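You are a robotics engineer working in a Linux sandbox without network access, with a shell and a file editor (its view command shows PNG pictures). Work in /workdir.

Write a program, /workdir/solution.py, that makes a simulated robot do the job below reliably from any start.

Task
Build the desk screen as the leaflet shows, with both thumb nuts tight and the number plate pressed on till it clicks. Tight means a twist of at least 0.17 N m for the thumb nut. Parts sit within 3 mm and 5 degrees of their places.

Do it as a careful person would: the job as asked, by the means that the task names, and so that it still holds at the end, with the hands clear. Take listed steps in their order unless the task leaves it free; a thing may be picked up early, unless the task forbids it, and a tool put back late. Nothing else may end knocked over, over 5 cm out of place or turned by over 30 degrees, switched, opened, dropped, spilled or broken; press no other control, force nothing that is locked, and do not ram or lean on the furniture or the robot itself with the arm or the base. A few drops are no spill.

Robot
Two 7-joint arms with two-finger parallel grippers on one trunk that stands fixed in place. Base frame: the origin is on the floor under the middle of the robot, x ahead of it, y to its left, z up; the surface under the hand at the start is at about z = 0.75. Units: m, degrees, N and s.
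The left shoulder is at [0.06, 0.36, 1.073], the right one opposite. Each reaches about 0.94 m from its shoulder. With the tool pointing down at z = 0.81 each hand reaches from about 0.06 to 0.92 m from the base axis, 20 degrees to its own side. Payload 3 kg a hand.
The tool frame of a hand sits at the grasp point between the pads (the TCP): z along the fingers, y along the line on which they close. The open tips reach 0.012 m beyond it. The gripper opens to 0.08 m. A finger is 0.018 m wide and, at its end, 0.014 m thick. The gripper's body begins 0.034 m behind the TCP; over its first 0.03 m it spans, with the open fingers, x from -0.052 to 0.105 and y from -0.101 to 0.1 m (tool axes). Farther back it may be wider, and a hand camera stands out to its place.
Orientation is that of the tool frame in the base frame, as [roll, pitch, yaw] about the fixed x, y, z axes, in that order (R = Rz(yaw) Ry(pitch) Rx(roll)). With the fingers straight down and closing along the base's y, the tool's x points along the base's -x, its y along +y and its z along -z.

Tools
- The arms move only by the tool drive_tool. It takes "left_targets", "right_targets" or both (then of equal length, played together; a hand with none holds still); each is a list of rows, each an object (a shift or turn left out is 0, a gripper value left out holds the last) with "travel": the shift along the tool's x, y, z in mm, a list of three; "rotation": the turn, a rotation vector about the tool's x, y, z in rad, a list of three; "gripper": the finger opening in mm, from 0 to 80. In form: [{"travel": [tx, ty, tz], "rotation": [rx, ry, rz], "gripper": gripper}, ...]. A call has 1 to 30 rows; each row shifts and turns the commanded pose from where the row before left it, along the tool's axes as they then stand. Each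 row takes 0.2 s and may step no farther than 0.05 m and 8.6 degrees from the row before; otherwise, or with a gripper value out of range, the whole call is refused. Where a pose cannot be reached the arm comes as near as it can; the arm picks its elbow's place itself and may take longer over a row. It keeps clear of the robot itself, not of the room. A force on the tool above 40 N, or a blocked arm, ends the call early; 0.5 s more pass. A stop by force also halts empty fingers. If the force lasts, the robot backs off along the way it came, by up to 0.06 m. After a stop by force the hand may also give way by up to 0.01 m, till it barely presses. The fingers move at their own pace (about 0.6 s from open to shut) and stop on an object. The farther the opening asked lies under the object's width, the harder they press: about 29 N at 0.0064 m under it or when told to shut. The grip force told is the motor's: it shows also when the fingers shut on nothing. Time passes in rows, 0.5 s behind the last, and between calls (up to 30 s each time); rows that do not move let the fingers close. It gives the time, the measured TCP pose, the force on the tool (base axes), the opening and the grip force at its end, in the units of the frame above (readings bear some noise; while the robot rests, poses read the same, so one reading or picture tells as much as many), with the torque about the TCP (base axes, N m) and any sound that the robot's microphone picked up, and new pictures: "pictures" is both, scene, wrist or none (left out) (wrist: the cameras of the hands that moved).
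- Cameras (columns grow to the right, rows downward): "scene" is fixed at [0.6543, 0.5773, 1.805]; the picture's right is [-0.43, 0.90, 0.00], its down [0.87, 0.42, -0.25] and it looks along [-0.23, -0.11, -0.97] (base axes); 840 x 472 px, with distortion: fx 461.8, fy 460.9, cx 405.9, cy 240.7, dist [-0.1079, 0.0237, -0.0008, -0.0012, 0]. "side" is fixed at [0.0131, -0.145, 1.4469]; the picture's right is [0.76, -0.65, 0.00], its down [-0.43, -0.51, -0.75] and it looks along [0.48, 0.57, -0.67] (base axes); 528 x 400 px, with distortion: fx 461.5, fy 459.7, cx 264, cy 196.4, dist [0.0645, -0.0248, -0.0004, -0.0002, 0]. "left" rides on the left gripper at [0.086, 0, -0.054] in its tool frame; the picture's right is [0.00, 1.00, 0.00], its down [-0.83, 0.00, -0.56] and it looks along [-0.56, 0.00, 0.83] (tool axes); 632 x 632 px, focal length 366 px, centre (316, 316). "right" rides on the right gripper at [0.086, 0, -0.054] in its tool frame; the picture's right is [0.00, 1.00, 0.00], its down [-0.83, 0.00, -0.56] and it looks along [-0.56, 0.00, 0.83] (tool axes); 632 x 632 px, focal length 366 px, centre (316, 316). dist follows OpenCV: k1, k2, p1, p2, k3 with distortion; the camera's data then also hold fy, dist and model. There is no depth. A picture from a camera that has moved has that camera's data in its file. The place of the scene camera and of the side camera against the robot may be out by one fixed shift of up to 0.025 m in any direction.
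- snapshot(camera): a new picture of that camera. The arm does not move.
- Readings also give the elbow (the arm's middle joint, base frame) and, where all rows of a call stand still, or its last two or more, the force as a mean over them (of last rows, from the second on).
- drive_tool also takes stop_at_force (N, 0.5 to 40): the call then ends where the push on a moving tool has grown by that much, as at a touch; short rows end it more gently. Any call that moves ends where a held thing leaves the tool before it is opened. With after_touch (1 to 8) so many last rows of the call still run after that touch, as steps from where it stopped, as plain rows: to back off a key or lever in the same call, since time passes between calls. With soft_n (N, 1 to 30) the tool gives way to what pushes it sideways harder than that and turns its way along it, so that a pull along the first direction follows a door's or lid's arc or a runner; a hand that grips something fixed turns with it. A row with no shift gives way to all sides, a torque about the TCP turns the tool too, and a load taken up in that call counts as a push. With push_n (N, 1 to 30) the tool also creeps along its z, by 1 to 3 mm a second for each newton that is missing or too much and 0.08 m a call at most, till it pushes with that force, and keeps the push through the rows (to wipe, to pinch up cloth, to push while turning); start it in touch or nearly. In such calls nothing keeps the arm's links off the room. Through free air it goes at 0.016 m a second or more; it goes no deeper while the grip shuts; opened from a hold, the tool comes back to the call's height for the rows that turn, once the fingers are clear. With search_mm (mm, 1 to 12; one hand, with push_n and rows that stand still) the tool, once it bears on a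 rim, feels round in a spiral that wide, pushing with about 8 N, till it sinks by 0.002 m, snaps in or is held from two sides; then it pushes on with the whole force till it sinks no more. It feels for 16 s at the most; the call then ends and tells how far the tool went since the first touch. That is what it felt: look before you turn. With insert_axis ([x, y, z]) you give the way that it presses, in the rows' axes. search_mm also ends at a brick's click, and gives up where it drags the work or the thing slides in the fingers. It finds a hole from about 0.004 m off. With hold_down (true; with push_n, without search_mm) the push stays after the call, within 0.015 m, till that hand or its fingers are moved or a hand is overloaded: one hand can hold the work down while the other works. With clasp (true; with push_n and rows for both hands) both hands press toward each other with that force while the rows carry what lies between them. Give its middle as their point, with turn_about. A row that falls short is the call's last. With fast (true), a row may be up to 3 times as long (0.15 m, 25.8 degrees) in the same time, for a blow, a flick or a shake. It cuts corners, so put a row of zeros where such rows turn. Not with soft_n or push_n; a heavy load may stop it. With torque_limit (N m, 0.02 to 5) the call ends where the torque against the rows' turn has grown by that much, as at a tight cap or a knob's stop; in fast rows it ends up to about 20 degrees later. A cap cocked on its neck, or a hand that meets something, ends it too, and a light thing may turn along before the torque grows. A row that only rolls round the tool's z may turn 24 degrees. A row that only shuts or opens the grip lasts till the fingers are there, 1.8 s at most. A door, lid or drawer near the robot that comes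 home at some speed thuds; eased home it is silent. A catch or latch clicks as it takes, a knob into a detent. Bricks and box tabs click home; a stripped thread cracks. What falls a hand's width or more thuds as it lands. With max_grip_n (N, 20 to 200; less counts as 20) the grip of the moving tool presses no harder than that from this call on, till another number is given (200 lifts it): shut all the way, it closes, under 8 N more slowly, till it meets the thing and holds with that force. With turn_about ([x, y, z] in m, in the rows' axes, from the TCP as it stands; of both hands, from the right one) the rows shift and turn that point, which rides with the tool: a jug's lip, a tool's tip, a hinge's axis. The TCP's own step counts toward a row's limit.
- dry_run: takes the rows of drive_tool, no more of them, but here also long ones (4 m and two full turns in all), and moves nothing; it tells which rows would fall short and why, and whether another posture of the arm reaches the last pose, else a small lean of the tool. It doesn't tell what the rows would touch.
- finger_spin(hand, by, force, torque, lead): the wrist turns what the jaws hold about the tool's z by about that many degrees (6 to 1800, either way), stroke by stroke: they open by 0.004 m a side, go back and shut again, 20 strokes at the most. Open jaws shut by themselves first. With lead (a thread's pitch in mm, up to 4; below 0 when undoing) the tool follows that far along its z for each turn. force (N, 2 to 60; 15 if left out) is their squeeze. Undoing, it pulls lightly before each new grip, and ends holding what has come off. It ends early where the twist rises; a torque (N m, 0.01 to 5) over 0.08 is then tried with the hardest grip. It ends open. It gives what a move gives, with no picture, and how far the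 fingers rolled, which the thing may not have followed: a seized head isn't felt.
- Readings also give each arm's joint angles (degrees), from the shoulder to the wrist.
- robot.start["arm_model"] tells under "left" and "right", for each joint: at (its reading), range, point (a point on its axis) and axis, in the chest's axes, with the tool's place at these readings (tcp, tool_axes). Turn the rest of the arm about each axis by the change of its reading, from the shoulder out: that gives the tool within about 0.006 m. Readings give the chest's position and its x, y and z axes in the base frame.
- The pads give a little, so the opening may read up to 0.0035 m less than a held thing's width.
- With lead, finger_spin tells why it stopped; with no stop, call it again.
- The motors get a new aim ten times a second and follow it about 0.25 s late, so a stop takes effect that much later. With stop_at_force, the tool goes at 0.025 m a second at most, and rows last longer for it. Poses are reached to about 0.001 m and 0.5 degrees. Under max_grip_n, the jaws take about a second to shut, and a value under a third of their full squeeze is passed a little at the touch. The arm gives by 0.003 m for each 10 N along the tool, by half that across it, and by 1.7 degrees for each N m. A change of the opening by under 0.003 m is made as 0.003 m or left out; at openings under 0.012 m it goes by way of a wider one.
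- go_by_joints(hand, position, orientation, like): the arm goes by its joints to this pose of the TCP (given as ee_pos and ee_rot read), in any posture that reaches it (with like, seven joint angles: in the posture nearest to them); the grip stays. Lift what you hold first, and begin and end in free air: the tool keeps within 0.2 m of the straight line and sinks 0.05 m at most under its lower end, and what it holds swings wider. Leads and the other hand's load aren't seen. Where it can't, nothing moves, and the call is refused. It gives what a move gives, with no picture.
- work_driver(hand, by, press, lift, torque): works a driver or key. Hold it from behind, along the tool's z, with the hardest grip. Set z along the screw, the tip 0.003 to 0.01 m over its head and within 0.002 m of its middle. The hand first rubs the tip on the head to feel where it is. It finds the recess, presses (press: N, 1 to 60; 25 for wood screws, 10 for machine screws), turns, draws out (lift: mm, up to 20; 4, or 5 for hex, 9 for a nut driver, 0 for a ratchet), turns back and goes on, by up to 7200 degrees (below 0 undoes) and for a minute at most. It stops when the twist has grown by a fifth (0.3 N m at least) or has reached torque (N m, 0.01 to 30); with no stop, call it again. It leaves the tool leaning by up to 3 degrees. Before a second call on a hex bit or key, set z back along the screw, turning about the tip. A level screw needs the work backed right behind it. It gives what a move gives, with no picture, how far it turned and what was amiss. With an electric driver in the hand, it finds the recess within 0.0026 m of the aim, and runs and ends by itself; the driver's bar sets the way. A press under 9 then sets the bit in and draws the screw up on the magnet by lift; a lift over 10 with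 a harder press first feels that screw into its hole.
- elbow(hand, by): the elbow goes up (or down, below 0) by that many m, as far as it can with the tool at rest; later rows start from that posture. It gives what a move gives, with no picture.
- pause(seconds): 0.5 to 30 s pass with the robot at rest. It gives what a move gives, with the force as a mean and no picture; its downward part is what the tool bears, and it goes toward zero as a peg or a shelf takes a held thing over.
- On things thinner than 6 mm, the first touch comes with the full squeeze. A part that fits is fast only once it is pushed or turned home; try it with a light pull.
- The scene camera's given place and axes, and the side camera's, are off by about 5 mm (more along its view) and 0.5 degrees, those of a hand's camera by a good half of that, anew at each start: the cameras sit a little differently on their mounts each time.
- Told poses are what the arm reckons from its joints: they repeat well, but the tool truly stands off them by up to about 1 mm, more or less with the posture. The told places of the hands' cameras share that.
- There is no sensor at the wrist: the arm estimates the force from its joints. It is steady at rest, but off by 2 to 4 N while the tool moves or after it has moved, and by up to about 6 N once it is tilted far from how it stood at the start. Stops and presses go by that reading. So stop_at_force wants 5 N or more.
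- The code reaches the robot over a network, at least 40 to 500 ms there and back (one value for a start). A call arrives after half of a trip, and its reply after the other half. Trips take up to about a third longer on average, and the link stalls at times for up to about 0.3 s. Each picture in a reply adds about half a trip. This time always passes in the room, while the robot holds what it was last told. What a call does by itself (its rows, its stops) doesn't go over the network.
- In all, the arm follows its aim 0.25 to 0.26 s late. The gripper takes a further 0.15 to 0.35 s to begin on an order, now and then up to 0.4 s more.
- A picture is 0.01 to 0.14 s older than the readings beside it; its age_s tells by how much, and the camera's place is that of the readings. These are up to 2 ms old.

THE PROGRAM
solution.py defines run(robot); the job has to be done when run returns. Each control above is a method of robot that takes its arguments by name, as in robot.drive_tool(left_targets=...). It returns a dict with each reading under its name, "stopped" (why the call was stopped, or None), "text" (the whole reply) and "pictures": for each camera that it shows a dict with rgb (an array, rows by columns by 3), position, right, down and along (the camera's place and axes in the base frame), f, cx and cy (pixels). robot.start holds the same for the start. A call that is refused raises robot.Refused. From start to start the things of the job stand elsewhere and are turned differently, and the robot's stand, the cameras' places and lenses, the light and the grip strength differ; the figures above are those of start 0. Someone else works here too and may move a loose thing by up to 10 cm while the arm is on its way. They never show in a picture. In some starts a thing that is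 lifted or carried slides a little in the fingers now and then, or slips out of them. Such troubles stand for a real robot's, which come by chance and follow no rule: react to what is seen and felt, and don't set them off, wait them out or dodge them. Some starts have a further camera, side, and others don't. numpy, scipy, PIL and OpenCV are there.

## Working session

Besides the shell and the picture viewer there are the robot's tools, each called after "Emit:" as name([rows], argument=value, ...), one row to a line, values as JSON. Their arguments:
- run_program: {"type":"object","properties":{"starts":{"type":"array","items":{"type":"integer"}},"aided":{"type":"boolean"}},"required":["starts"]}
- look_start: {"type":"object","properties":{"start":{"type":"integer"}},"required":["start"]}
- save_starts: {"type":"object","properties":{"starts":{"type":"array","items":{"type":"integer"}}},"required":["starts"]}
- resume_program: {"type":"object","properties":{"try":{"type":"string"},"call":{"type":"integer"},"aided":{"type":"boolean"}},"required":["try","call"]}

Start 0 reads:
clock: 0.0
left_ee_pos: [0.3739, 0.5067, 1.0664]
left_ee_rot: [180.0, 0.0, -180.0]
left_force: [0.0, 0.0, 0.0]
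left_ft_torque: [0.0, 0.0, 0.0]
left_grip_width: 0.0801
left_finger_force: 0.0
left_joint angles: [-26.7, -36.3, 1.5, 153.6, 1.0, 62.6, -26.0]
left_elbow: [-0.047, 0.3041, 1.3761]
right_ee_pos: [0.5172, 0.0442, 1.121]
right_ee_rot: [179.9, -0.1, -180.0]
right_force: [0.0, 0.0, 0.0]
right_ft_torque: [0.0, 0.0, 0.0]
right_grip_width: 0.0801
right_finger_force: 0.0
right_joint angles: [36.4, 9.2, 5.4, 99.3, -0.8, 71.5, 42.1]
right_elbow: [0.1611, -0.2748, 1.3722]
chest position: [-0.0003, -0.0001, 1.0729]
chest axes: [[1.0, 0.0, 0.0], [0.0, 1.0, 0.0], [0.0, 0.0, 1.0]]
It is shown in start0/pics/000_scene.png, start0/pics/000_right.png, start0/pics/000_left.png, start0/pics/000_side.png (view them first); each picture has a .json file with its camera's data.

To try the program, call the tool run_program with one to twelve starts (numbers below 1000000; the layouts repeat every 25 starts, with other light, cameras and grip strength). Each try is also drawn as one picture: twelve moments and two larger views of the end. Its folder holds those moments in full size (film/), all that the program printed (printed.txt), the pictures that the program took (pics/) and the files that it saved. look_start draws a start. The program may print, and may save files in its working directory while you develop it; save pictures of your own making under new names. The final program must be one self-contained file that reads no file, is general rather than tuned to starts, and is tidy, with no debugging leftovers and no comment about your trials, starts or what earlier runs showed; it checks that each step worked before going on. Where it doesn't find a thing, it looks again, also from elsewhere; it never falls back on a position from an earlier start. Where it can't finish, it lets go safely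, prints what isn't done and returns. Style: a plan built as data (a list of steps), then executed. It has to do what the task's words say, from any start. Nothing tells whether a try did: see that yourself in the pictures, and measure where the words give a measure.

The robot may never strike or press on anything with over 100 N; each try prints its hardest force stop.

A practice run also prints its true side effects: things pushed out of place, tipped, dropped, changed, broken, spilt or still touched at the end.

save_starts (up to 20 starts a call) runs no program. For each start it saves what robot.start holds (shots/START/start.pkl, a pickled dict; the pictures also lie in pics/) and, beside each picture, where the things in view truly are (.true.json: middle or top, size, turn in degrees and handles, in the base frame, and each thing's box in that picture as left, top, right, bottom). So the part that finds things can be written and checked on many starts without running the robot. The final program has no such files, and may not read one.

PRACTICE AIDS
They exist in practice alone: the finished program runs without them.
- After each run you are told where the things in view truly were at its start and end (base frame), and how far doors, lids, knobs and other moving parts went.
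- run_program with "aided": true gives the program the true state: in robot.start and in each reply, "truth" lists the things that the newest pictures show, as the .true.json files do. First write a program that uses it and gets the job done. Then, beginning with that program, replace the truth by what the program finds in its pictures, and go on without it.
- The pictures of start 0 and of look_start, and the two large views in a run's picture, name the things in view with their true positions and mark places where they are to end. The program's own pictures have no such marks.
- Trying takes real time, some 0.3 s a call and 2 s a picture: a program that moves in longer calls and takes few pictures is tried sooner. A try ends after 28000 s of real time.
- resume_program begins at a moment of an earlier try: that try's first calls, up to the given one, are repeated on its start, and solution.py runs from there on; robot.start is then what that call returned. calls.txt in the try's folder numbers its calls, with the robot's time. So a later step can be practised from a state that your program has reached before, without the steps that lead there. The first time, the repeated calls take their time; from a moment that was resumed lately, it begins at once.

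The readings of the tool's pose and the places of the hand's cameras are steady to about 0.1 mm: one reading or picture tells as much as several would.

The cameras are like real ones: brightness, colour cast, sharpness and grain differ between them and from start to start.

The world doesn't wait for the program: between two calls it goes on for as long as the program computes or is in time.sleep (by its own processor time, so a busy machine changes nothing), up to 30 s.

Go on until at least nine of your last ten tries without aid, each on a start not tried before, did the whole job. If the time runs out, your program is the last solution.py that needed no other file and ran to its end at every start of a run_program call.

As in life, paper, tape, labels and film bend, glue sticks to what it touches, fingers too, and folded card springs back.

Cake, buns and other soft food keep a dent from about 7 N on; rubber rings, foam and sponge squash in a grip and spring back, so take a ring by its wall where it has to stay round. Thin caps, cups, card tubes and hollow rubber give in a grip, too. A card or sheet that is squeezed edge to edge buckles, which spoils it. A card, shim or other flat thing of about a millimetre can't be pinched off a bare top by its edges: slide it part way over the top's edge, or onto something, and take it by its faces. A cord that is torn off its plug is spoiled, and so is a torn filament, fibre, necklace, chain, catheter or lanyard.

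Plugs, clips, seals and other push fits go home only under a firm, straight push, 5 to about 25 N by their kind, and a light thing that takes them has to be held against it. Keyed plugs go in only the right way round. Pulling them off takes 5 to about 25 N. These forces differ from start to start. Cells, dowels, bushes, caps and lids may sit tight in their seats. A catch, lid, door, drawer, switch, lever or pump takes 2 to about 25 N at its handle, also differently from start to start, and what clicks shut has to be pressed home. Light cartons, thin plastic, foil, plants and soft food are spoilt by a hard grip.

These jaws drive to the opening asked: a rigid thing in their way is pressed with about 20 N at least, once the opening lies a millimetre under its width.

```bash
cd /workdir; ls -laR . | head -60; for f in start0/pics/*.json; do echo $f; cat $f; echo; done; nproc; free -g; python3 -c "import cv2, scipy, numpy; print(cv2.__version__, scipy.__version__, numpy.__version__)"; pip list 2>/dev/null
```

```text
.:
total 16
drwxr-xr-x  4 agent agent 4096 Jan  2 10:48 .
drwxr-xr-x 22 root  root  4096 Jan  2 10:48 ..
drwxr-xr-x  2 agent agent 4096 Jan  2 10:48 pics
drwxr-xr-x  3 agent agent 4096 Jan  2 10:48 start0

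./pics:
total 8
drwxr-xr-x 2 agent agent 4096 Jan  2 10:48 .
drwxr-xr-x 4 agent agent 4096 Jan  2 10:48 ..

./start0:
total 12
drwxr-xr-x 3 agent agent 4096 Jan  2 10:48 .
drwxr-xr-x 4 agent agent 4096 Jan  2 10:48 ..
drwxr-xr-x 2 agent agent 4096 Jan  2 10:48 pics

./start0/pics:
total 1744
drwxr-xr-x 2 agent agent   4096 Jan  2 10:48 .
drwxr-xr-x 3 agent agent   4096 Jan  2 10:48 ..
-rw-r--r-- 1 agent agent    194 Jan  1  1970 000_left.json
-rw-r--r-- 1 agent agent 509064 Jan  1  1970 000_left.png
-rw-r--r-- 1 agent agent    195 Jan  1  1970 000_right.json
-rw-r--r-- 1 agent agent 446473 Jan  1  1970 000_right.png
-rw-r--r-- 1 agent agent    277 Jan  1  1970 000_scene.json
-rw-r--r-- 1 agent agent 483892 Jan  1  1970 000_scene.png
-rw-r--r-- 1 agent agent    278 Jan  1  1970 000_side.json
-rw-r--r-- 1 agent agent 308313 Jan  1  1970 000_side.png
start0/pics/000_left.json
{"position": [0.2876, 0.507, 1.1203], "right": [0.0004, 1.0, 0.0017], "down": [0.8263, -0.0012, 0.5633], "along": [0.5633, 0.0011, -0.8263], "f": 365.5, "cx": 316.0, "cy": 316.0, "age_s": 0.112}
start0/pics/000_right.json
{"position": [0.4309, 0.0446, 1.1747], "right": [0.0008, 1.0, 0.0024], "down": [0.8272, -0.0019, 0.5619], "along": [0.5619, 0.0015, -0.8272], "f": 365.5, "cx": 316.0, "cy": 316.0, "age_s": 0.094}
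start0/pics/000_scene.json
{"position": [0.6543, 0.5773, 1.805], "right": [-0.4312, 0.9022, 0.0], "down": [0.8737, 0.4176, -0.2496], "along": [-0.2252, -0.1076, -0.9683], "f": 461.8, "cx": 405.9, "cy": 240.7, "fy": 460.9, "dist": [-0.1079, 0.0237, -0.0008, -0.0012, 0], "model": "radial", "age_s": 0.091}
start0/pics/000_side.json
{"position": [0.0131, -0.145, 1.4469], "right": [0.7619, -0.6477, 0.0], "down": [-0.4312, -0.5072, -0.7462], "along": [0.4833, 0.5685, -0.6657], "f": 461.5, "cx": 264.0, "cy": 196.4, "fy": 459.7, "dist": [0.0645, -0.0248, -0.0004, -0.0002, 0], "model": "radial", "age_s": 0.089}
2
               total        used        free      shared  buff/cache   available
Mem:               3           0           3           0           0           3
Swap:              0           0           0
4.12.0 1.16.1 2.3.5
```

View /workdir/start0/pics/000_scene.png

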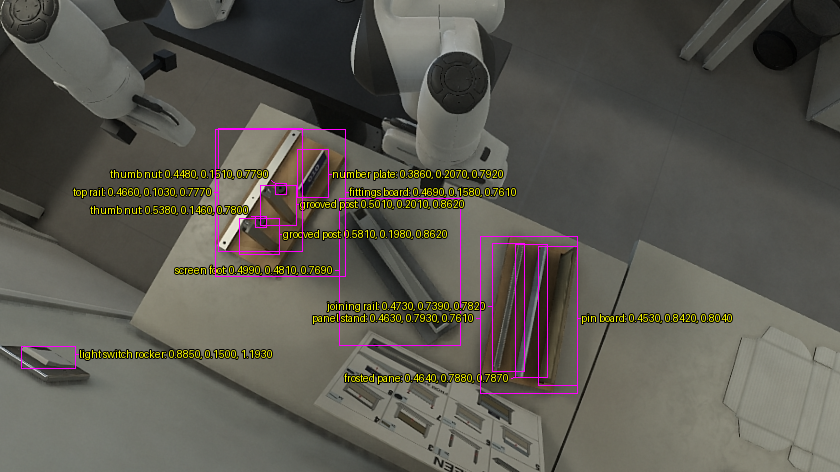

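View /workdir/start0/pics/000_right.png

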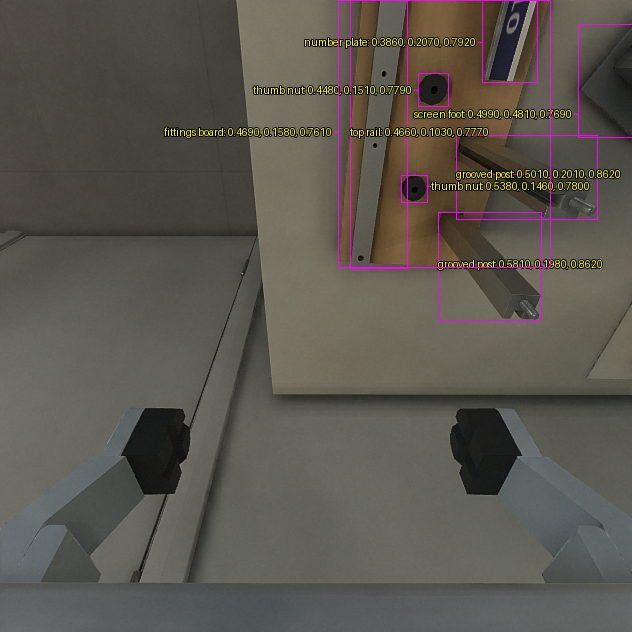

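View /workdir/start0/pics/000_left.png

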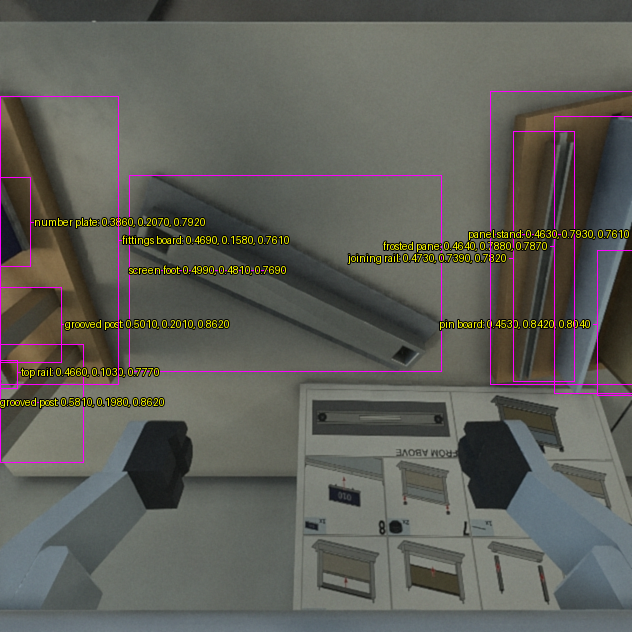

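View /workdir/start0/pics/000_side.png

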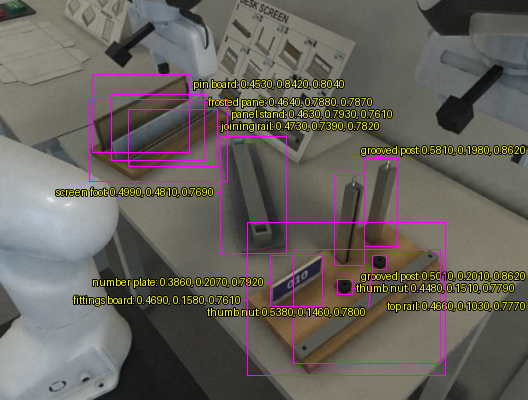

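Emit:
save_starts(starts=[0,1,2,3,4,5,6,7,8,9,10,11])

```text
shots/0: start.pkl, pics/000_scene.true.json, pics/000_right.true.json, pics/000_left.true.json, pics/000_side.true.json
shots/1: start.pkl, pics/000_scene.true.json, pics/000_right.true.json, pics/000_left.true.json, pics/000_side.true.json
shots/2: start.pkl, pics/000_scene.true.json, pics/000_right.true.json, pics/000_left.true.json, pics/000_side.true.json
shots/3: start.pkl, pics/000_scene.true.json, pics/000_right.true.json, pics/000_left.true.json, pics/000_side.true.json
shots/4: start.pkl, pics/000_scene.true.json, pics/000_right.true.json, pics/000_left.true.json, pics/000_side.true.json
shots/5: start.pkl, pics/000_scene.true.json, pics/000_right.true.json, pics/000_left.true.json, pics/000_side.true.json
shots/6: start.pkl, pics/000_scene.true.json, pics/000_right.true.json, pics/000_left.true.json, pics/000_side.true.json
shots/7: start.pkl, pics/000_scene.true.json, pics/000_right.true.json, pics/000_left.true.json, pics/000_side.true.json
shots/8: start.pkl, pics/000_scene.true.json, pics/000_right.true.json, pics/000_left.true.json, pics/000_side.true.json
shots/9: start.pkl, pics/000_scene.true.json, pics/000_right.true.json, pics/000_left.true.json, pics/000_side.true.json
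shots/10: start.pkl, pics/000_scene.true.json, pics/000_right.true.json, pics/000_left.true.json, pics/000_side.true.json
shots/11: start.pkl, pics/000_scene.true.json, pics/000_right.true.json, pics/000_left.true.json, pics/000_side.true.json
```

```bash
cd /workdir; ls -R shots | head -40
```

```text
shots:
0
1
10
11
2
3
4
5
6
7
8
9

shots/0:
pics
start.pkl

shots/0/pics:
000_left.json
000_left.png
000_left.true.json
000_right.json
000_right.png
000_right.true.json
000_scene.json
000_scene.png
000_scene.true.json
000_side.json
000_side.png
000_side.true.json

shots/1:
pics
start.pkl

shots/1/pics:
000_left.json
000_left.png
000_left.true.json
```

```bash
cd /workdir; cat shots/0/pics/000_scene.true.json; echo; python3 -c "
import pickle
d=pickle.load(open('shots/0/start.pkl','rb'))
for k,v in d.items():
    if k=='pictures':
        for c,p in v.items(): print(c,{a:(b if a!='rgb' else b.shape) for a,b in p.items()})
    else: print(k,':',v)
"
```

```text
{"time_s": 0.0, "things": [{"name": "screen foot", "centre": [0.499, 0.481, 0.769], "size": [0.36, 0.09, 0.038], "yaw": 60.0, "tilt": 0, "foot_top_z": [0.75, 0.788], "box": [339, 198, 460, 345]}, {"name": "grooved post", "centre": [0.501, 0.201, 0.862], "size": [0.022, 0.022, 0.215], "yaw": -93.0, "tilt": 0, "foot_top_z": [0.754, 0.969], "box": [260, 185, 296, 225]}, {"name": "grooved post", "centre": [0.581, 0.198, 0.862], "size": [0.022, 0.022, 0.215], "yaw": -3.0, "tilt": 0, "foot_top_z": [0.754, 0.969], "box": [239, 218, 279, 254]}, {"name": "pin board", "centre": [0.453, 0.842, 0.804], "size": [0.291, 0.012, 0.1], "yaw": 11.0, "tilt": 0, "foot_top_z": [0.754, 0.854], "box": [538, 246, 577, 385]}, {"name": "joining rail", "centre": [0.473, 0.739, 0.782], "size": [0.291, 0.013, 0.02], "yaw": 11.0, "tilt": 0, "foot_top_z":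 [0.772, 0.792], "box": [492, 243, 524, 371]}, {"name": "frosted pane", "centre": [0.464, 0.788, 0.787], "size": [0.291, 0.006, 0.059], "yaw": 11.0, "tilt": 0, "foot_top_z": [0.758, 0.817], "box": [515, 244, 547, 377]}, {"name": "top rail", "centre": [0.466, 0.103, 0.777], "size": [0.334, 0.022, 0.01], "yaw": -3.0, "tilt": 0, "foot_top_z": [0.772, 0.782], "box": [218, 128, 302, 251]}, {"name": "thumb nut", "centre": [0.448, 0.151, 0.779], "size": [0.025, 0.024, 0.015], "yaw": -93.0, "tilt": 0, "foot_top_z": [0.772, 0.787], "box": [275, 183, 286, 194]}, {"name": "thumb nut", "centre": [0.538, 0.146, 0.78], "size": [0.025, 0.024, 0.015], "yaw": -93.0, "tilt": 0, "foot_top_z": [0.772, 0.787], "box": [255, 216, 266, 227]}, {"name": "number plate", "centre": [0.386, 0.207, 0.792], "size": [0.11, 0.012, 0.055], "yaw": -3.0, "tilt": 0, "foot_top_z": [0.764, 0.819], "box": [297, 149, 328, 197]}, {"name": "fittings board", "centre": [0.469, 0.158, 0.761], "size": [0.16, 0.33, 0.022], "yaw": -93.0, "tilt": 0, "foot_top_z": [0.75, 0.772], "box": [215, 129, 345, 276]}, {"name": "light switch rocker", "centre": [0.885, 0.15, 1.193], "handles": [[0.885, 0.15, 1.173]], "moves": "turns", "axis": [0.0, -1.0, 0.0], "pivot": [0.886, 0.15, 1.193], "now": 7.0, "shut_open": [-7.0, 7.0], "box": [21, 346, 75, 368]}, {"name": "panel stand", "centre": [0.463, 0.793, 0.761], "size": [0.16, 0.32, 0.022], "yaw": -79.0, "tilt": 0, "foot_top_z": [0.75, 0.772], "box": [480, 236, 577, 393]}]}
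stopped : None
text : clock: 0.0
left_ee_pos: [0.3739, 0.5067, 1.0664]
left_ee_rot: [180.0, 0.0, -180.0]
left_force: [0.0, 0.0, 0.0]
left_ft_torque: [0.0, 0.0, 0.0]
left_grip_width: 0.0801
left_finger_force: 0.0
left_joint angles: [-26.7, -36.3, 1.5, 153.6, 1.0, 62.6, -26.0]
left_elbow: [-0.047, 0.3041, 1.3761]
right_ee_pos: [0.5172, 0.0442, 1.121]
right_ee_rot: [179.9, -0.1, -180.0]
right_force: [0.0, 0.0, 0.0]
right_ft_torque: [0.0, 0.0, 0.0]
right_grip_width: 0.0801
right_finger_force: 0.0
right_joint angles: [36.4, 9.2, 5.4, 99.3, -0.8, 71.5, 42.1]
right_elbow: [0.1611, -0.2748, 1.3722]
chest position: [-0.0003, -0.0001, 1.0729]
chest axes: [[1.0, 0.0, 0.0], [0.0, 1.0, 0.0], [0.0, 0.0, 1.0]]
clock : 0.0
left_ee_pos : [0.3739, 0.5067, 1.0664]
left_ee_rot : [180.0, 0.0, -180.0]
left_force : [0.0, 0.0, 0.0]
left_ft_torque : [0.0, 0.0, 0.0]
left_grip_width : 0.0801
left_finger_force : 0.0
left_joint angles : [-26.7, -36.3, 1.5, 153.6, 1.0, 62.6, -26.0]
left_elbow : [-0.047, 0.3041, 1.3761]
right_ee_pos : [0.5172, 0.0442, 1.121]
right_ee_rot : [179.9, -0.1, -180.0]
right_force : [0.0, 0.0, 0.0]
right_ft_torque : [0.0, 0.0, 0.0]
right_grip_width : 0.0801
right_finger_force : 0.0
right_joint angles : [36.4, 9.2, 5.4, 99.3, -0.8, 71.5, 42.1]
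right_elbow : [0.1611, -0.2748, 1.3722]
chest position : [-0.0003, -0.0001, 1.0729]
chest axes : [[1.0, 0.0, 0.0], [0.0, 1.0, 0.0], [0.0, 0.0, 1.0]]
scene {'position': array([0.6543, 0.5773, 1.805 ]), 'right': array([-0.4312,  0.9022,  0.    ]), 'down': array([ 0.8737,  0.4176, -0.2496]), 'along': array([-0.2252, -0.1076, -0.9683]), 'f': 461.8, 'cx': 405.9, 'cy': 240.7, 'fy': 460.9, 'dist': array([-0.1079,  0.0237, -0.0008, -0.0012,  0.    ]), 'model': 'radial', 'age_s': 0.091, 'rgb': (472, 840, 3)}
right {'position': array([0.4309, 0.0446, 1.1747]), 'right': array([8.0e-04, 1.0e+00, 2.4e-03]), 'down': array([ 0.8272, -0.0019,  0.5619]), 'along': array([ 0.5619,  0.0015, -0.8272]), 'f': 365.5, 'cx': 316.0, 'cy': 316.0, 'age_s': 0.094, 'rgb': (632, 632, 3)}
left {'position': array([0.2876, 0.507 , 1.1203]), 'right': array([4.0e-04, 1.0e+00, 1.7e-03]), 'down': array([ 0.8263, -0.0012,  0.5633]), 'along': array([ 0.5633,  0.0011, -0.8263]), 'f': 365.5, 'cx': 316.0, 'cy': 316.0, 'age_s': 0.112, 'rgb': (632, 632, 3)}
side {'position': array([ 0.0131, -0.145 ,  1.4469]), 'right': array([ 0.7619, -0.6477,  0.    ]), 'down': array([-0.4312, -0.5072, -0.7462]), 'along': array([ 0.4833,  0.5685, -0.6657]), 'f': 461.5, 'cx': 264.0, 'cy': 196.4, 'fy': 459.7, 'dist': array([ 0.0645, -0.0248, -0.0004, -0.0002,  0.    ]), 'model': 'radial', 'age_s': 0.089, 'rgb': (400, 528, 3)}
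arm_model : {'left': {'at': [-26.68, -36.3, 1.48, 153.64, 1.0, 62.63, -25.95], 'range': [[-164.0, 164.0], [-99.0, 99.0], [-164.0, 164.0], [6.0, 174.0], [-164.0, 164.0], [-33.0, 179.0], [-209.0, 119.0]], 'point': [[0.06, 0.36, 0.0], [0.06, 0.36, 0.0], [-0.1072, 0.276, 0.2547], [-0.0468, 0.3039, 0.3035], [0.2946, 0.4684, 0.2004], [0.2946, 0.4684, 0.2004], [0.3738, 0.5069, 0.0935]], 'axis': [[0.0, 0.0, -1.0], [-0.449, 0.8935, 0.0], [0.529, 0.2658, -0.8059], [-0.4302, 0.9026, 0.0153], [-0.7988, -0.3885, 0.4593], [-0.4375, 0.8992, -0.0002], [-0.0006, -0.0001, 1.0]], 'slides': [False, False, False, False, False, False, False], 'tcp': [0.3739, 0.5069, -0.0065], 'tool_axes': [[-1.0, 0.0002, -0.0006], [0.0002, 1.0, 0.0], [0.0006, 0.0001, -1.0]]}, 'right': {'at': [36.44, 9.25, 5.4, 99.3, -0.83, 71.49, 42.06], 'range': [[-164.0, 164.0], [-99.0, 99.0], [-164.0, 164.0], [6.0, 174.0], [-164.0, 164.0], [-33.0, 179.0], [-209.0, 119.0]], 'point': [[0.06, -0.36, 0.0], [0.06, -0.36, 0.0], [0.1009, -0.3298, 0.3119], [0.1615, -0.2754, 0.2987], [0.4521, -0.0149, 0.255], [0.4521, -0.0149, 0.255], [0.5174, 0.0441, 0.148]], 'axis': [[0.0, 0.0, 1.0], [-0.594, 0.8045, 0.0], [0.1293, 0.0955, 0.987], [-0.6661, 0.7457, 0.0151], [0.704, 0.6353, -0.3175], [-0.6696, 0.7427, 0.0014], [-0.001, 0.001, -1.0]], 'slides': [False, False, False, False, False, False, False], 'tcp': [0.5173, 0.0442, 0.048], 'tool_axes': [[-1.0, 0.0004, 0.001], [0.0004, 1.0, 0.001], [-0.001, 0.001, -1.0]]}}
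```

```bash
cd /workdir; python3 -c "
import json,glob,pickle
for s in range(12):
    d=pickle.load(open(f'shots/{s}/start.pkl','rb'))
    print('---',s,d['left_ee_pos'],d['left_ee_rot'],d['right_ee_pos'],d['right_ee_rot'],d.get('chest position'),list(d['pictures']), d['pictures']['scene']['position'])
    t=json.load(open(f'shots/{s}/pics/000_scene.true.json'))
    for o in (t if isinstance(t,list) else t.get('things',t)):
        print('   ',{k:v for k,v in o.items() if k!='box'})
" | cut -c1-250 | head -70
```

```text
--- 0 [0.3739, 0.5067, 1.0664] [180.0, 0.0, -180.0] [0.5172, 0.0442, 1.121] [179.9, -0.1, -180.0] [-0.0003, -0.0001, 1.0729] ['scene', 'right', 'left', 'side'] [0.6543 0.5773 1.805 ]
    {'name': 'screen foot', 'centre': [0.499, 0.481, 0.769], 'size': [0.36, 0.09, 0.038], 'yaw': 60.0, 'tilt': 0, 'foot_top_z': [0.75, 0.788]}
    {'name': 'grooved post', 'centre': [0.501, 0.201, 0.862], 'size': [0.022, 0.022, 0.215], 'yaw': -93.0, 'tilt': 0, 'foot_top_z': [0.754, 0.969]}
    {'name': 'grooved post', 'centre': [0.581, 0.198, 0.862], 'size': [0.022, 0.022, 0.215], 'yaw': -3.0, 'tilt': 0, 'foot_top_z': [0.754, 0.969]}
    {'name': 'pin board', 'centre': [0.453, 0.842, 0.804], 'size': [0.291, 0.012, 0.1], 'yaw': 11.0, 'tilt': 0, 'foot_top_z': [0.754, 0.854]}
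    {'name': 'joining rail', 'centre': [0.473, 0.739, 0.782], 'size': [0.291, 0.013, 0.02], 'yaw': 11.0, 'tilt': 0, 'foot_top_z': [0.772, 0.792]}
    {'name': 'frosted pane', 'centre': [0.464, 0.788, 0.787], 'size': [0.291, 0.006, 0.059], 'yaw': 11.0, 'tilt': 0, 'foot_top_z': [0.758, 0.817]}
    {'name': 'top rail', 'centre': [0.466, 0.103, 0.777], 'size': [0.334, 0.022, 0.01], 'yaw': -3.0, 'tilt': 0, 'foot_top_z': [0.772, 0.782]}
    {'name': 'thumb nut', 'centre': [0.448, 0.151, 0.779], 'size': [0.025, 0.024, 0.015], 'yaw': -93.0, 'tilt': 0, 'foot_top_z': [0.772, 0.787]}
    {'name': 'thumb nut', 'centre': [0.538, 0.146, 0.78], 'size': [0.025, 0.024, 0.015], 'yaw': -93.0, 'tilt': 0, 'foot_top_z': [0.772, 0.787]}
    {'name': 'number plate', 'centre': [0.386, 0.207, 0.792], 'size': [0.11, 0.012, 0.055], 'yaw': -3.0, 'tilt': 0, 'foot_top_z': [0.764, 0.819]}
    {'name': 'fittings board', 'centre': [0.469, 0.158, 0.761], 'size': [0.16, 0.33, 0.022], 'yaw': -93.0, 'tilt': 0, 'foot_top_z': [0.75, 0.772]}
    {'name': 'light switch rocker', 'centre': [0.885, 0.15, 1.193], 'handles': [[0.885, 0.15, 1.173]], 'moves': 'turns', 'axis': [0.0, -1.0, 0.0], 'pivot': [0.886, 0.15, 1.193], 'now': 7.0, 'shut_open': [-7.0, 7.0]}
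    {'name': 'panel stand', 'centre': [0.463, 0.793, 0.761], 'size': [0.16, 0.32, 0.022], 'yaw': -79.0, 'tilt': 0, 'foot_top_z': [0.75, 0.772]}
--- 1 [0.3512, 0.4827, 1.0489] [180.0, 0.0, 180.0] [0.4072, 0.0522, 1.0587] [179.9, 0.0, 180.0] [0.0, 0.0001, 1.0731] ['scene', 'right', 'left', 'side'] [0.2224 0.4387 1.8513]
    {'name': 'screen foot', 'centre': [0.476, 0.405, 0.769], 'size': [0.36, 0.09, 0.038], 'yaw': -12.0, 'tilt': 0, 'foot_top_z': [0.75, 0.788]}
    {'name': 'grooved post', 'centre': [0.515, 0.248, 0.862], 'size': [0.022, 0.022, 0.215], 'yaw': -95.0, 'tilt': 0, 'foot_top_z': [0.754, 0.969]}
    {'name': 'grooved post', 'centre': [0.594, 0.241, 0.862], 'size': [0.022, 0.022, 0.215], 'yaw': -5.0, 'tilt': 0, 'foot_top_z': [0.754, 0.969]}
    {'name': 'pin board', 'centre': [0.461, 0.825, 0.804], 'size': [0.291, 0.012, 0.1], 'yaw': -10.0, 'tilt': 0, 'foot_top_z': [0.754, 0.854]}
    {'name': 'joining rail', 'centre': [0.443, 0.721, 0.782], 'size': [0.291, 0.013, 0.02], 'yaw': -10.0, 'tilt': 0, 'foot_top_z': [0.772, 0.792]}
    {'name': 'frosted pane', 'centre': [0.452, 0.77, 0.787], 'size': [0.291, 0.006, 0.059], 'yaw': -10.0, 'tilt': 0, 'foot_top_z': [0.758, 0.817]}
    {'name': 'top rail', 'centre': [0.476, 0.151, 0.777], 'size': [0.334, 0.022, 0.01], 'yaw': -5.0, 'tilt': 0, 'foot_top_z': [0.772, 0.782]}
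    {'name': 'thumb nut', 'centre': [0.46, 0.199, 0.779], 'size': [0.025, 0.024, 0.015], 'yaw': -95.0, 'tilt': 0, 'foot_top_z': [0.772, 0.787]}
    {'name': 'thumb nut', 'centre': [0.55, 0.192, 0.78], 'size': [0.025, 0.024, 0.015], 'yaw': -95.0, 'tilt': 0, 'foot_top_z': [0.772, 0.787]}
    {'name': 'number plate', 'centre': [0.4, 0.257, 0.792], 'size': [0.11, 0.012, 0.055], 'yaw': -5.0, 'tilt': 0, 'foot_top_z': [0.764, 0.819]}
    {'name': 'fittings board', 'centre': [0.481, 0.205, 0.761], 'size': [0.16, 0.33, 0.022], 'yaw': -95.0, 'tilt': 0, 'foot_top_z': [0.75, 0.772]}
    {'name': 'panel stand', 'centre': [0.452, 0.775, 0.761], 'size': [0.16, 0.32, 0.022], 'yaw': -100.0, 'tilt': 0, 'foot_top_z': [0.75, 0.772]}
--- 2 [0.3403, 0.4092, 1.0734] [180.0, 0.0, 180.0] [0.5218, 0.1033, 1.0245] [180.0, 0.0, -179.9] [-0.0001, -0.0002, 1.0728] ['scene', 'right', 'left', 'side'] [0.2437 0.5057 1.8216]
    {'name': 'screen foot', 'centre': [0.513, 0.467, 0.769], 'size': [0.36, 0.09, 0.038], 'yaw': -19.0, 'tilt': 0, 'foot_top_z': [0.75, 0.788]}
    {'name': 'grooved post', 'centre': [0.57, 0.147, 0.862], 'size': [0.022, 0.022, 0.215], 'yaw': -100.0, 'tilt': 0, 'foot_top_z': [0.754, 0.969]}
    {'name': 'grooved post', 'centre': [0.649, 0.133, 0.862], 'size': [0.022, 0.022, 0.215], 'yaw': -10.0, 'tilt': 0, 'foot_top_z': [0.754, 0.969]}
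    {'name': 'pin board', 'centre': [0.503, 0.8, 0.804], 'size': [0.291, 0.012, 0.1], 'yaw': 13.0, 'tilt': 0, 'foot_top_z': [0.754, 0.854]}
    {'name': 'joining rail', 'centre': [0.526, 0.698, 0.782], 'size': [0.291, 0.013, 0.02], 'yaw': 13.0, 'tilt': 0, 'foot_top_z': [0.772, 0.792]}
    {'name': 'frosted pane', 'centre': [0.515, 0.746, 0.787], 'size': [0.291, 0.006, 0.059], 'yaw': 13.0, 'tilt': 0, 'foot_top_z': [0.758, 0.817]}
    {'name': 'top rail', 'centre': [0.523, 0.053, 0.777], 'size': [0.334, 0.022, 0.01], 'yaw': -10.0, 'tilt': 0, 'foot_top_z': [0.772, 0.782]}
    {'name': 'thumb nut', 'centre': [0.512, 0.103, 0.779], 'size': [0.025, 0.024, 0.015], 'yaw': -100.0, 'tilt': 0, 'foot_top_z': [0.772, 0.787]}
    {'name': 'thumb nut', 'centre': [0.601, 0.087, 0.78], 'size': [0.025, 0.024, 0.015], 'yaw': -100.0, 'tilt': 0, 'foot_top_z': [0.772, 0.787]}
    {'name': 'number plate', 'centre': [0.457, 0.166, 0.792], 'size': [0.11, 0.012, 0.055], 'yaw': -10.0, 'tilt': 0, 'foot_top_z': [0.764, 0.819]}
    {'name': 'fittings board', 'centre': [0.533, 0.107, 0.761], 'size': [0.16, 0.33, 0.022], 'yaw': -100.0, 'tilt': 0, 'foot_top_z': [0.75, 0.772]}
    {'name': 'light switch rocker', 'centre': [0.934, 0.1, 1.193], 'handles': [[0.935, 0.1, 1.173]], 'moves': 'turns', 'axis': [0.0, -1.0, 0.0], 'pivot': [0.936, 0.1, 1.193], 'now': 7.0, 'shut_open': [-7.0, 7.0]}
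--- 3 [0.4845, 0.1767, 1.0178] [179.9, -0.1, -179.9] [0.5904, -0.2699, 1.1036] [-180.0, 0.0, -180.0] [0.0001, -0.0001, 1.073] ['scene', 'right', 'left', 'side'] [0.2917 0.0747 1.8951]
    {'name': 'screen foot', 'centre': [0.452, 0.082, 0.769], 'size': [0.36, 0.09, 0.038], 'yaw': 107.0, 'tilt': 0, 'foot_top_z': [0.75, 0.788]}
    {'name': 'grooved post', 'centre': [0.637, -0.226, 0.862], 'size': [0.022, 0.022, 0.215], 'yaw': -98.0, 'tilt': 0, 'foot_top_z': [0.754, 0.969]}
    {'name': 'grooved post', 'centre': [0.716, -0.237, 0.862], 'size': [0.022, 0.022, 0.215], 'yaw': -8.0, 'tilt': 0, 'foot_top_z': [0.754, 0.969]}
    {'name': 'pin board', 'centre': [0.521, 0.463, 0.804], 'size': [0.291, 0.012, 0.1], 'yaw': 17.0, 'tilt': 0, 'foot_top_z': [0.754, 0.854]}
    {'name': 'joining rail', 'centre': [0.551, 0.362, 0.782], 'size': [0.291, 0.013, 0.02], 'yaw': 17.0, 'tilt': 0, 'foot_top_z': [0.772, 0.792]}
    {'name': 'frosted pane', 'centre': [0.536, 0.41, 0.787], 'size': [0.291, 0.006, 0.059], 'yaw': 17.0, 'tilt': 0, 'foot_top_z': [0.758, 0.817]}
    {'name': 'top rail', 'centre': [0.593, -0.32, 0.777], 'size': [0.334, 0.022, 0.01], 'yaw': -8.0, 'tilt': 0, 'foot_top_z': [0.772, 0.782]}
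    {'name': 'thumb nut', 'centre': [0.58, -0.271, 0.779], 'size': [0.025, 0.024, 0.015], 'yaw': -98.0, 'tilt': 0, 'foot_top_z': [0.772, 0.787]}
    {'name': 'thumb nut', 'centre': [0.669, -0.284, 0.78], 'size': [0.025, 0.024, 0.015], 'yaw': -98.0, 'tilt': 0, 'foot_top_z': [0.772, 0.787]}
    {'name': 'number plate', 'centre': [0.523, -0.209, 0.792], 'size': [0.11, 0.012, 0.055], 'yaw': -8.0, 'tilt': 0, 'foot_top_z': [0.764, 0.819]}
    {'name': 'fittings board', 'centre': [0.601, -0.266, 0.761], 'size': [0.16, 0.33, 0.022], 'yaw': -98.0, 'tilt': 0, 'foot_top_z': [0.75, 0.772]}
    {'name': 'panel stand', 'centre': [0.535, 0.415, 0.761], 'size': [0.16, 0.32, 0.022], 'yaw': -73.0, 'tilt': 0, 'foot_top_z': [0.75, 0.772]}
    {'name': 'screen leaflet', 'centre': [0.825, 0.33, 0.883], 'size': [0.42, 0.193, 0.265], 'yaw': -90.0, 'tilt': 0, 'foot_top_z': [0.75, 1.015]}
--- 4 [0.4312, 0.4813, 1.1057] [-180.0, -0.1, -180.0] [0.6259, 0.0318, 1.0254] [180.0, 0.0, -180.0] [0.0001, 0.0, 1.0731] ['scene', 'right', 'left', 'side'] [0.6891 0.4747 1.8643]
    {'name': 'screen foot', 'centre': [0.528, 0.347, 0.769], 'size': [0.36, 0.09, 0.038], 'yaw': 3.0, 'tilt': 0, 'foot_top_z': [0.75, 0.788]}
    {'name': 'grooved post', 'centre': [0.576, 0.128, 0.862], 'size': [0.022, 0.022, 0.215], 'yaw': -111.0, 'tilt': 0, 'foot_top_z': [0.754, 0.969]}
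    {'name': 'grooved post', 'centre': [0.651, 0.099, 0.862], 'size': [0.022, 0.022, 0.215], 'yaw': -21.0, 'tilt': 0, 'foot_top_z': [0.754, 0.969]}
    {'name': 'pin board', 'centre': [0.534, 0.779, 0.804], 'size': [0.291, 0.012, 0.1], 'yaw': -2.0, 'tilt': 0, 'foot_top_z': [0.754, 0.854]}
    {'name': 'joining rail', 'centre': [0.531, 0.674, 0.782], 'size': [0.291, 0.013, 0.02], 'yaw': -2.0, 'tilt': 0, 'foot_top_z': [0.772, 0.792]}
    {'name': 'frosted pane', 'centre': [0.533, 0.724, 0.787], 'size': [0.291, 0.006, 0.059], 'yaw': -2.0, 'tilt': 0, 'foot_top_z': [0.758, 0.817]}
    {'name': 'top rail', 'centre': [0.512, 0.046, 0.777], 'size': [0.334, 0.022, 0.01], 'yaw': -21.0, 'tilt': 0, 'foot_top_z': [0.772, 0.782]}
    {'name': 'thumb nut', 'centre': [0.51, 0.097, 0.779], 'size': [0.025, 0.024, 0.015], 'yaw': -111.0, 'tilt': 0, 'foot_top_z': [0.772, 0.787]}
    {'name': 'thumb nut', 'centre': [0.594, 0.064, 0.78], 'size': [0.025, 0.024, 0.015], 'yaw': -111.0, 'tilt': 0, 'foot_top_z': [0.772, 0.787]}
    {'name': 'number plate', 'centre': [0.469, 0.17, 0.792], 'size': [0.11, 0.012, 0.055], 'yaw': -21.0, 'tilt': 0, 'foot_top_z': [0.764, 0.819]}
    {'name': 'fittings board', 'centre': [0.532, 0.097, 0.761], 'size': [0.16, 0.33, 0.022], 'yaw': -111.0, 'tilt': 0, 'foot_top_z': [0.75, 0.772]}
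    {'name': 'light switch rocker', 'centre': [0.935, 0.1, 1.193], 'handles': [[0.935, 0.1, 1.173]], 'moves': 'turns', 'axis': [0.0, -1.0, 0.0], 'pivot': [0.936, 0.1, 1.193], 'now': 7.0, 'shut_open': [-7.0, 7.0]}
    {'name': 'panel stand', 'centre': [0.533, 0.729, 0.761], 'size': [0.16, 0.32, 0.022], 'yaw': -92.0, 'tilt': 0, 'foot_top_z': [0.75, 0.772]}
--- 5 [0.3665, 0.4248, 1.0136] [-180.0, 0.0, -180.0] [0.5453, 0.0595, 1.1185] [180.0, 0.0, -180.0] [0.0, -0.0002, 1.0729] ['scene', 'right', 'left', 'side'] [0.4282 0.6583 2.1808]
    {'name': 'screen foot', 'centre': [0.563, 0.325, 0.769], 'size': [0.36, 0.09, 0.038], 'yaw': 174.0, 'tilt': 0, 'foot_top_z': [0.75, 0.788]}Exception ignored on flushing sys.stdout:
BrokenPipeError: [Errno 32] Broken pipe
```

Emit:
save_starts(starts=[12,13,14])

```text
shots/12: start.pkl, pics/000_scene.true.json, pics/000_right.true.json, pics/000_left.true.json, pics/000_side.true.json
shots/13: start.pkl, pics/000_scene.true.json, pics/000_right.true.json, pics/000_left.true.json, pics/000_side.true.json
shots/14: start.pkl, pics/000_scene.true.json, pics/000_right.true.json, pics/000_left.true.json, pics/000_side.true.json
```

```bash
cd /workdir; mkdir -p dev; cat > dev/summ.py <<'E'
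import json,glob,pickle,sys,os
for s in sorted(int(x) for x in os.listdir('shots')):
    d=pickle.load(open(f'shots/{s}/start.pkl','rb'))
    T={}
    for f in glob.glob(f'shots/{s}/pics/*.true.json'):
        for o in json.load(open(f))['things']:
            T[(o['name'],tuple(o['centre']))]=o
    def g(n): return [(o['centre'][:2],o.get('yaw')) for k,o in T.items() if k[0]==n]
    print(s,'L',d['left_ee_pos'],'R',d['right_ee_pos'],list(d['pictures'])[3:], d['pictures']['scene']['position'],d['pictures']['scene']['rgb'].shape,d['pictures']['left']['rgb'].shape,d['pictures']['left']['f'])
    print('    foot',g('screen foot'),'fit',g('fittings board'),'stand',g('panel stand'),'leaf',g('screen leaflet'))
    print('    ',sorted({k[0] for k in T}-{'screen foot','grooved post','pin board','joining rail','frosted pane','top rail','thumb nut','number plate','fittings board','panel stand','screen leaflet'}), {k[0]:o['size'] for k,o in T.items() if k[0] in ('screen foot','pin board','grooved post','frosted pane')})
E
python3 dev/summ.py
```

```text
0 L [0.3739, 0.5067, 1.0664] R [0.5172, 0.0442, 1.121] ['side'] [0.6543 0.5773 1.805 ] (472, 840, 3) (632, 632, 3) 365.5
    foot [([0.499, 0.481], 60.0)] fit [([0.469, 0.158], -93.0)] stand [([0.463, 0.793], -79.0)] leaf []
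     ['light switch rocker'] {'screen foot': [0.36, 0.09, 0.038], 'grooved post': [0.022, 0.022, 0.215], 'pin board': [0.291, 0.012, 0.1], 'frosted pane': [0.291, 0.006, 0.059]}
1 L [0.3512, 0.4827, 1.0489] R [0.4072, 0.0522, 1.0587] ['side'] [0.2224 0.4387 1.8513] (472, 840, 3) (632, 632, 3) 365.5
    foot [([0.476, 0.405], -12.0)] fit [([0.481, 0.205], -95.0)] stand [([0.452, 0.775], -100.0)] leaf []
     [] {'screen foot': [0.36, 0.09, 0.038], 'grooved post': [0.022, 0.022, 0.215], 'pin board': [0.291, 0.012, 0.1], 'frosted pane': [0.291, 0.006, 0.059]}
2 L [0.3403, 0.4092, 1.0734] R [0.5218, 0.1033, 1.0245] ['side'] [0.2437 0.5057 1.8216] (472, 840, 3) (632, 632, 3) 365.5
    foot [([0.513, 0.467], -19.0)] fit [([0.533, 0.107], -100.0)] stand [] leaf []
     ['light switch rocker'] {'screen foot': [0.36, 0.09, 0.038], 'grooved post': [0.022, 0.022, 0.215], 'pin board': [0.291, 0.012, 0.1], 'frosted pane': [0.291, 0.006, 0.059]}
3 L [0.4845, 0.1767, 1.0178] R [0.5904, -0.2699, 1.1036] ['side'] [0.2917 0.0747 1.8951] (472, 840, 3) (632, 632, 3) 365.5
    foot [([0.452, 0.082], 107.0)] fit [([0.601, -0.266], -98.0)] stand [([0.535, 0.415], -73.0)] leaf [([0.825, 0.33], -90.0)]
     [] {'screen foot': [0.36, 0.09, 0.038], 'grooved post': [0.022, 0.022, 0.215], 'pin board': [0.291, 0.012, 0.1], 'frosted pane': [0.291, 0.006, 0.059]}
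4 L [0.4312, 0.4813, 1.1057] R [0.6259, 0.0318, 1.0254] ['side'] [0.6891 0.4747 1.8643] (472, 840, 3) (632, 632, 3) 365.5
    foot [([0.528, 0.347], 3.0)] fit [([0.532, 0.097], -111.0)] stand [([0.533, 0.729], -92.0)] leaf []
     ['light switch rocker'] {'screen foot': [0.36, 0.09, 0.038], 'grooved post': [0.022, 0.022, 0.215], 'pin board': [0.291, 0.012, 0.1], 'frosted pane': [0.291, 0.006, 0.059]}
5 L [0.3665, 0.4248, 1.0136] R [0.5453, 0.0595, 1.1185] ['side'] [0.4282 0.6583 2.1808] (472, 840, 3) (632, 632, 3) 365.5
    foot [([0.563, 0.325], 174.0)] fit [([0.456, 0.098], -83.0)] stand [([0.467, 0.607], -112.0)] leaf []
     ['light switch rocker'] {'screen foot': [0.36, 0.09, 0.038], 'grooved post': [0.022, 0.022, 0.215], 'pin board': [0.291, 0.012, 0.1], 'frosted pane': [0.291, 0.006, 0.059]}
6 L [0.308, 0.4389, 1.1104] R [0.6594, 0.0058, 1.0169] ['side'] [0.1794 0.4758 2.1864] (472, 840, 3) (632, 632, 3) 365.5
    foot [([0.554, 0.376], -168.0)] fit [([0.49, 0.141], -101.0)] stand [([0.444, 0.679], -91.0)] leaf []
     ['light switch rocker'] {'screen foot': [0.36, 0.09, 0.038], 'grooved post': [0.022, 0.022, 0.215], 'pin board': [0.291, 0.012, 0.1], 'frosted pane': [0.291, 0.006, 0.059]}
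7 L [0.3609, 0.5229, 1.0918] R [0.5158, 0.0355, 1.0185] ['side'] [0.6078 0.5771 1.8656] (472, 840, 3) (632, 632, 3) 365.5
    foot [([0.516, 0.427], 35.0)] fit [([0.52, 0.097], -74.0)] stand [([0.508, 0.752], -66.0)] leaf []
     [] {'screen foot': [0.36, 0.09, 0.038], 'grooved post': [0.022, 0.022, 0.215], 'pin board': [0.291, 0.012, 0.1], 'frosted pane': [0.291, 0.006, 0.059]}
8 L [0.5992, 0.1895, 1.1214] R [0.4791, -0.2056, 1.0678] ['side'] [0.2365 0.3285 2.1794] (472, 840, 3) (632, 632, 3) 365.5
    foot [([0.533, 0.094], -143.0)] fit [([0.615, -0.217], -110.0)] stand [([0.494, 0.379], -96.0)] leaf [([0.825, 0.33], -90.0)]
     [] {'screen foot': [0.36, 0.09, 0.038], 'grooved post': [0.022, 0.022, 0.215], 'pin board': [0.291, 0.012, 0.1], 'frosted pane': [0.291, 0.006, 0.059]}
9 L [0.5889, 0.1508, 1.0752] R [0.5385, -0.2999, 1.038] ['side'] [0.4221 0.1369 1.7879] (472, 840, 3) (632, 632, 3) 365.5
    foot [([0.747, -0.042], -32.0)] fit [([0.543, -0.117], -140.0)] stand [([0.858, 0.205], -115.0)] leaf []
     ['light switch rocker'] {'screen foot': [0.36, 0.09, 0.038], 'grooved post': [0.022, 0.022, 0.215], 'pin board': [0.291, 0.012, 0.1], 'frosted pane': [0.291, 0.006, 0.059]}
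10 L [0.619, 0.187, 1.0915] R [0.534, -0.2266, 1.0968] ['side'] [0.7493 0.1859 1.8424] (472, 840, 3) (632, 632, 3) 365.5
    foot [([0.478, 0.067], 24.0)] fit [([0.59, -0.195], -91.0)] stand [([0.443, 0.402], -84.0)] leaf [([0.775, 0.38], -90.0)]
     ['light switch rocker'] {'screen foot': [0.36, 0.09, 0.038], 'grooved post': [0.022, 0.022, 0.215], 'pin board': [0.291, 0.012, 0.1], 'frosted pane': [0.291, 0.006, 0.059]}
11 L [0.617, 0.2748, 1.0745] R [0.495, -0.1891, 1.0282] ['side'] [0.3915 0.1056 1.8694] (472, 840, 3) (632, 632, 3) 365.5
    foot [([0.557, 0.086], 156.0)] fit [([0.62, -0.193], -110.0)] stand [([0.546, 0.429], -99.0)] leaf [([0.862, 0.381], -87.0)]
     [] {'screen foot': [0.36, 0.09, 0.038], 'grooved post': [0.022, 0.022, 0.215], 'pin board': [0.291, 0.012, 0.1], 'frosted pane': [0.291, 0.006, 0.059]}
12 L [0.6387, 0.2783, 1.0936] R [0.4428, -0.2836, 1.0272] ['side'] [ 0.1592 -0.0891  1.7977] (472, 840, 3) (632, 632, 3) 365.5
    foot [([0.527, 0.071], 134.0)] fit [([0.566, -0.245], -80.0)] stand [([0.52, 0.369], -106.0)] leaf [([0.825, 0.33], -90.0)]
     [] {'screen foot': [0.36, 0.09, 0.038], 'grooved post': [0.022, 0.022, 0.215], 'pin board': [0.291, 0.012, 0.1], 'frosted pane': [0.291, 0.006, 0.059]}
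13 L [0.3786, 0.5553, 1.0167] R [0.4079, 0.0409, 1.0756] ['side'] [0.1045 0.6272 2.1335] (472, 840, 3) (632, 632, 3) 365.5
    foot [([0.558, 0.399], 4.0)] fit [([0.522, 0.155], -96.0)] stand [([0.484, 0.74], -83.0)] leaf []
     [] {'screen foot': [0.36, 0.09, 0.038], 'grooved post': [0.022, 0.022, 0.215], 'pin board': [0.291, 0.012, 0.1], 'frosted pane': [0.291, 0.006, 0.059]}
14 L [0.4982, 0.1577, 1.049] R [0.5716, -0.2438, 1.0529] ['side'] [0.4304 0.2551 2.2136] (472, 840, 3) (632, 632, 3) 365.5
    foot [([0.461, 0.028], 173.0)] fit [([0.554, -0.19], -104.0)] stand [([0.451, 0.327], -107.0)] leaf [([0.743, 0.346], -90.0)]
     ['light switch rocker'] {'screen foot': [0.36, 0.09, 0.038], 'grooved post': [0.022, 0.022, 0.215], 'pin board': [0.291, 0.012, 0.1], 'frosted pane': [0.291, 0.006, 0.059]}
```

```bash
cd /workdir; python3 -c "
import cv2,numpy as np
ims=[]
for s in range(12):
    im=cv2.imread(f'shots/{s}/pics/000_scene.png'); im=cv2.resize(im,(640,int(640*im.shape[0]/im.shape[1])),interpolation=cv2.INTER_AREA)
    c=np.zeros((400,640,3),np.uint8); h=min(400,im.shape[0]); c[:h]=im[:h]; cv2.putText(c,str(s),(5,25),0,0.8,(0,255,255),2); ims.append(c)
cv2.imwrite('dev/m.png',np.vstack([np.hstack(ims[i:i+3]) for i in range(0,12,3)]))
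"
```

```text
(no output)
```

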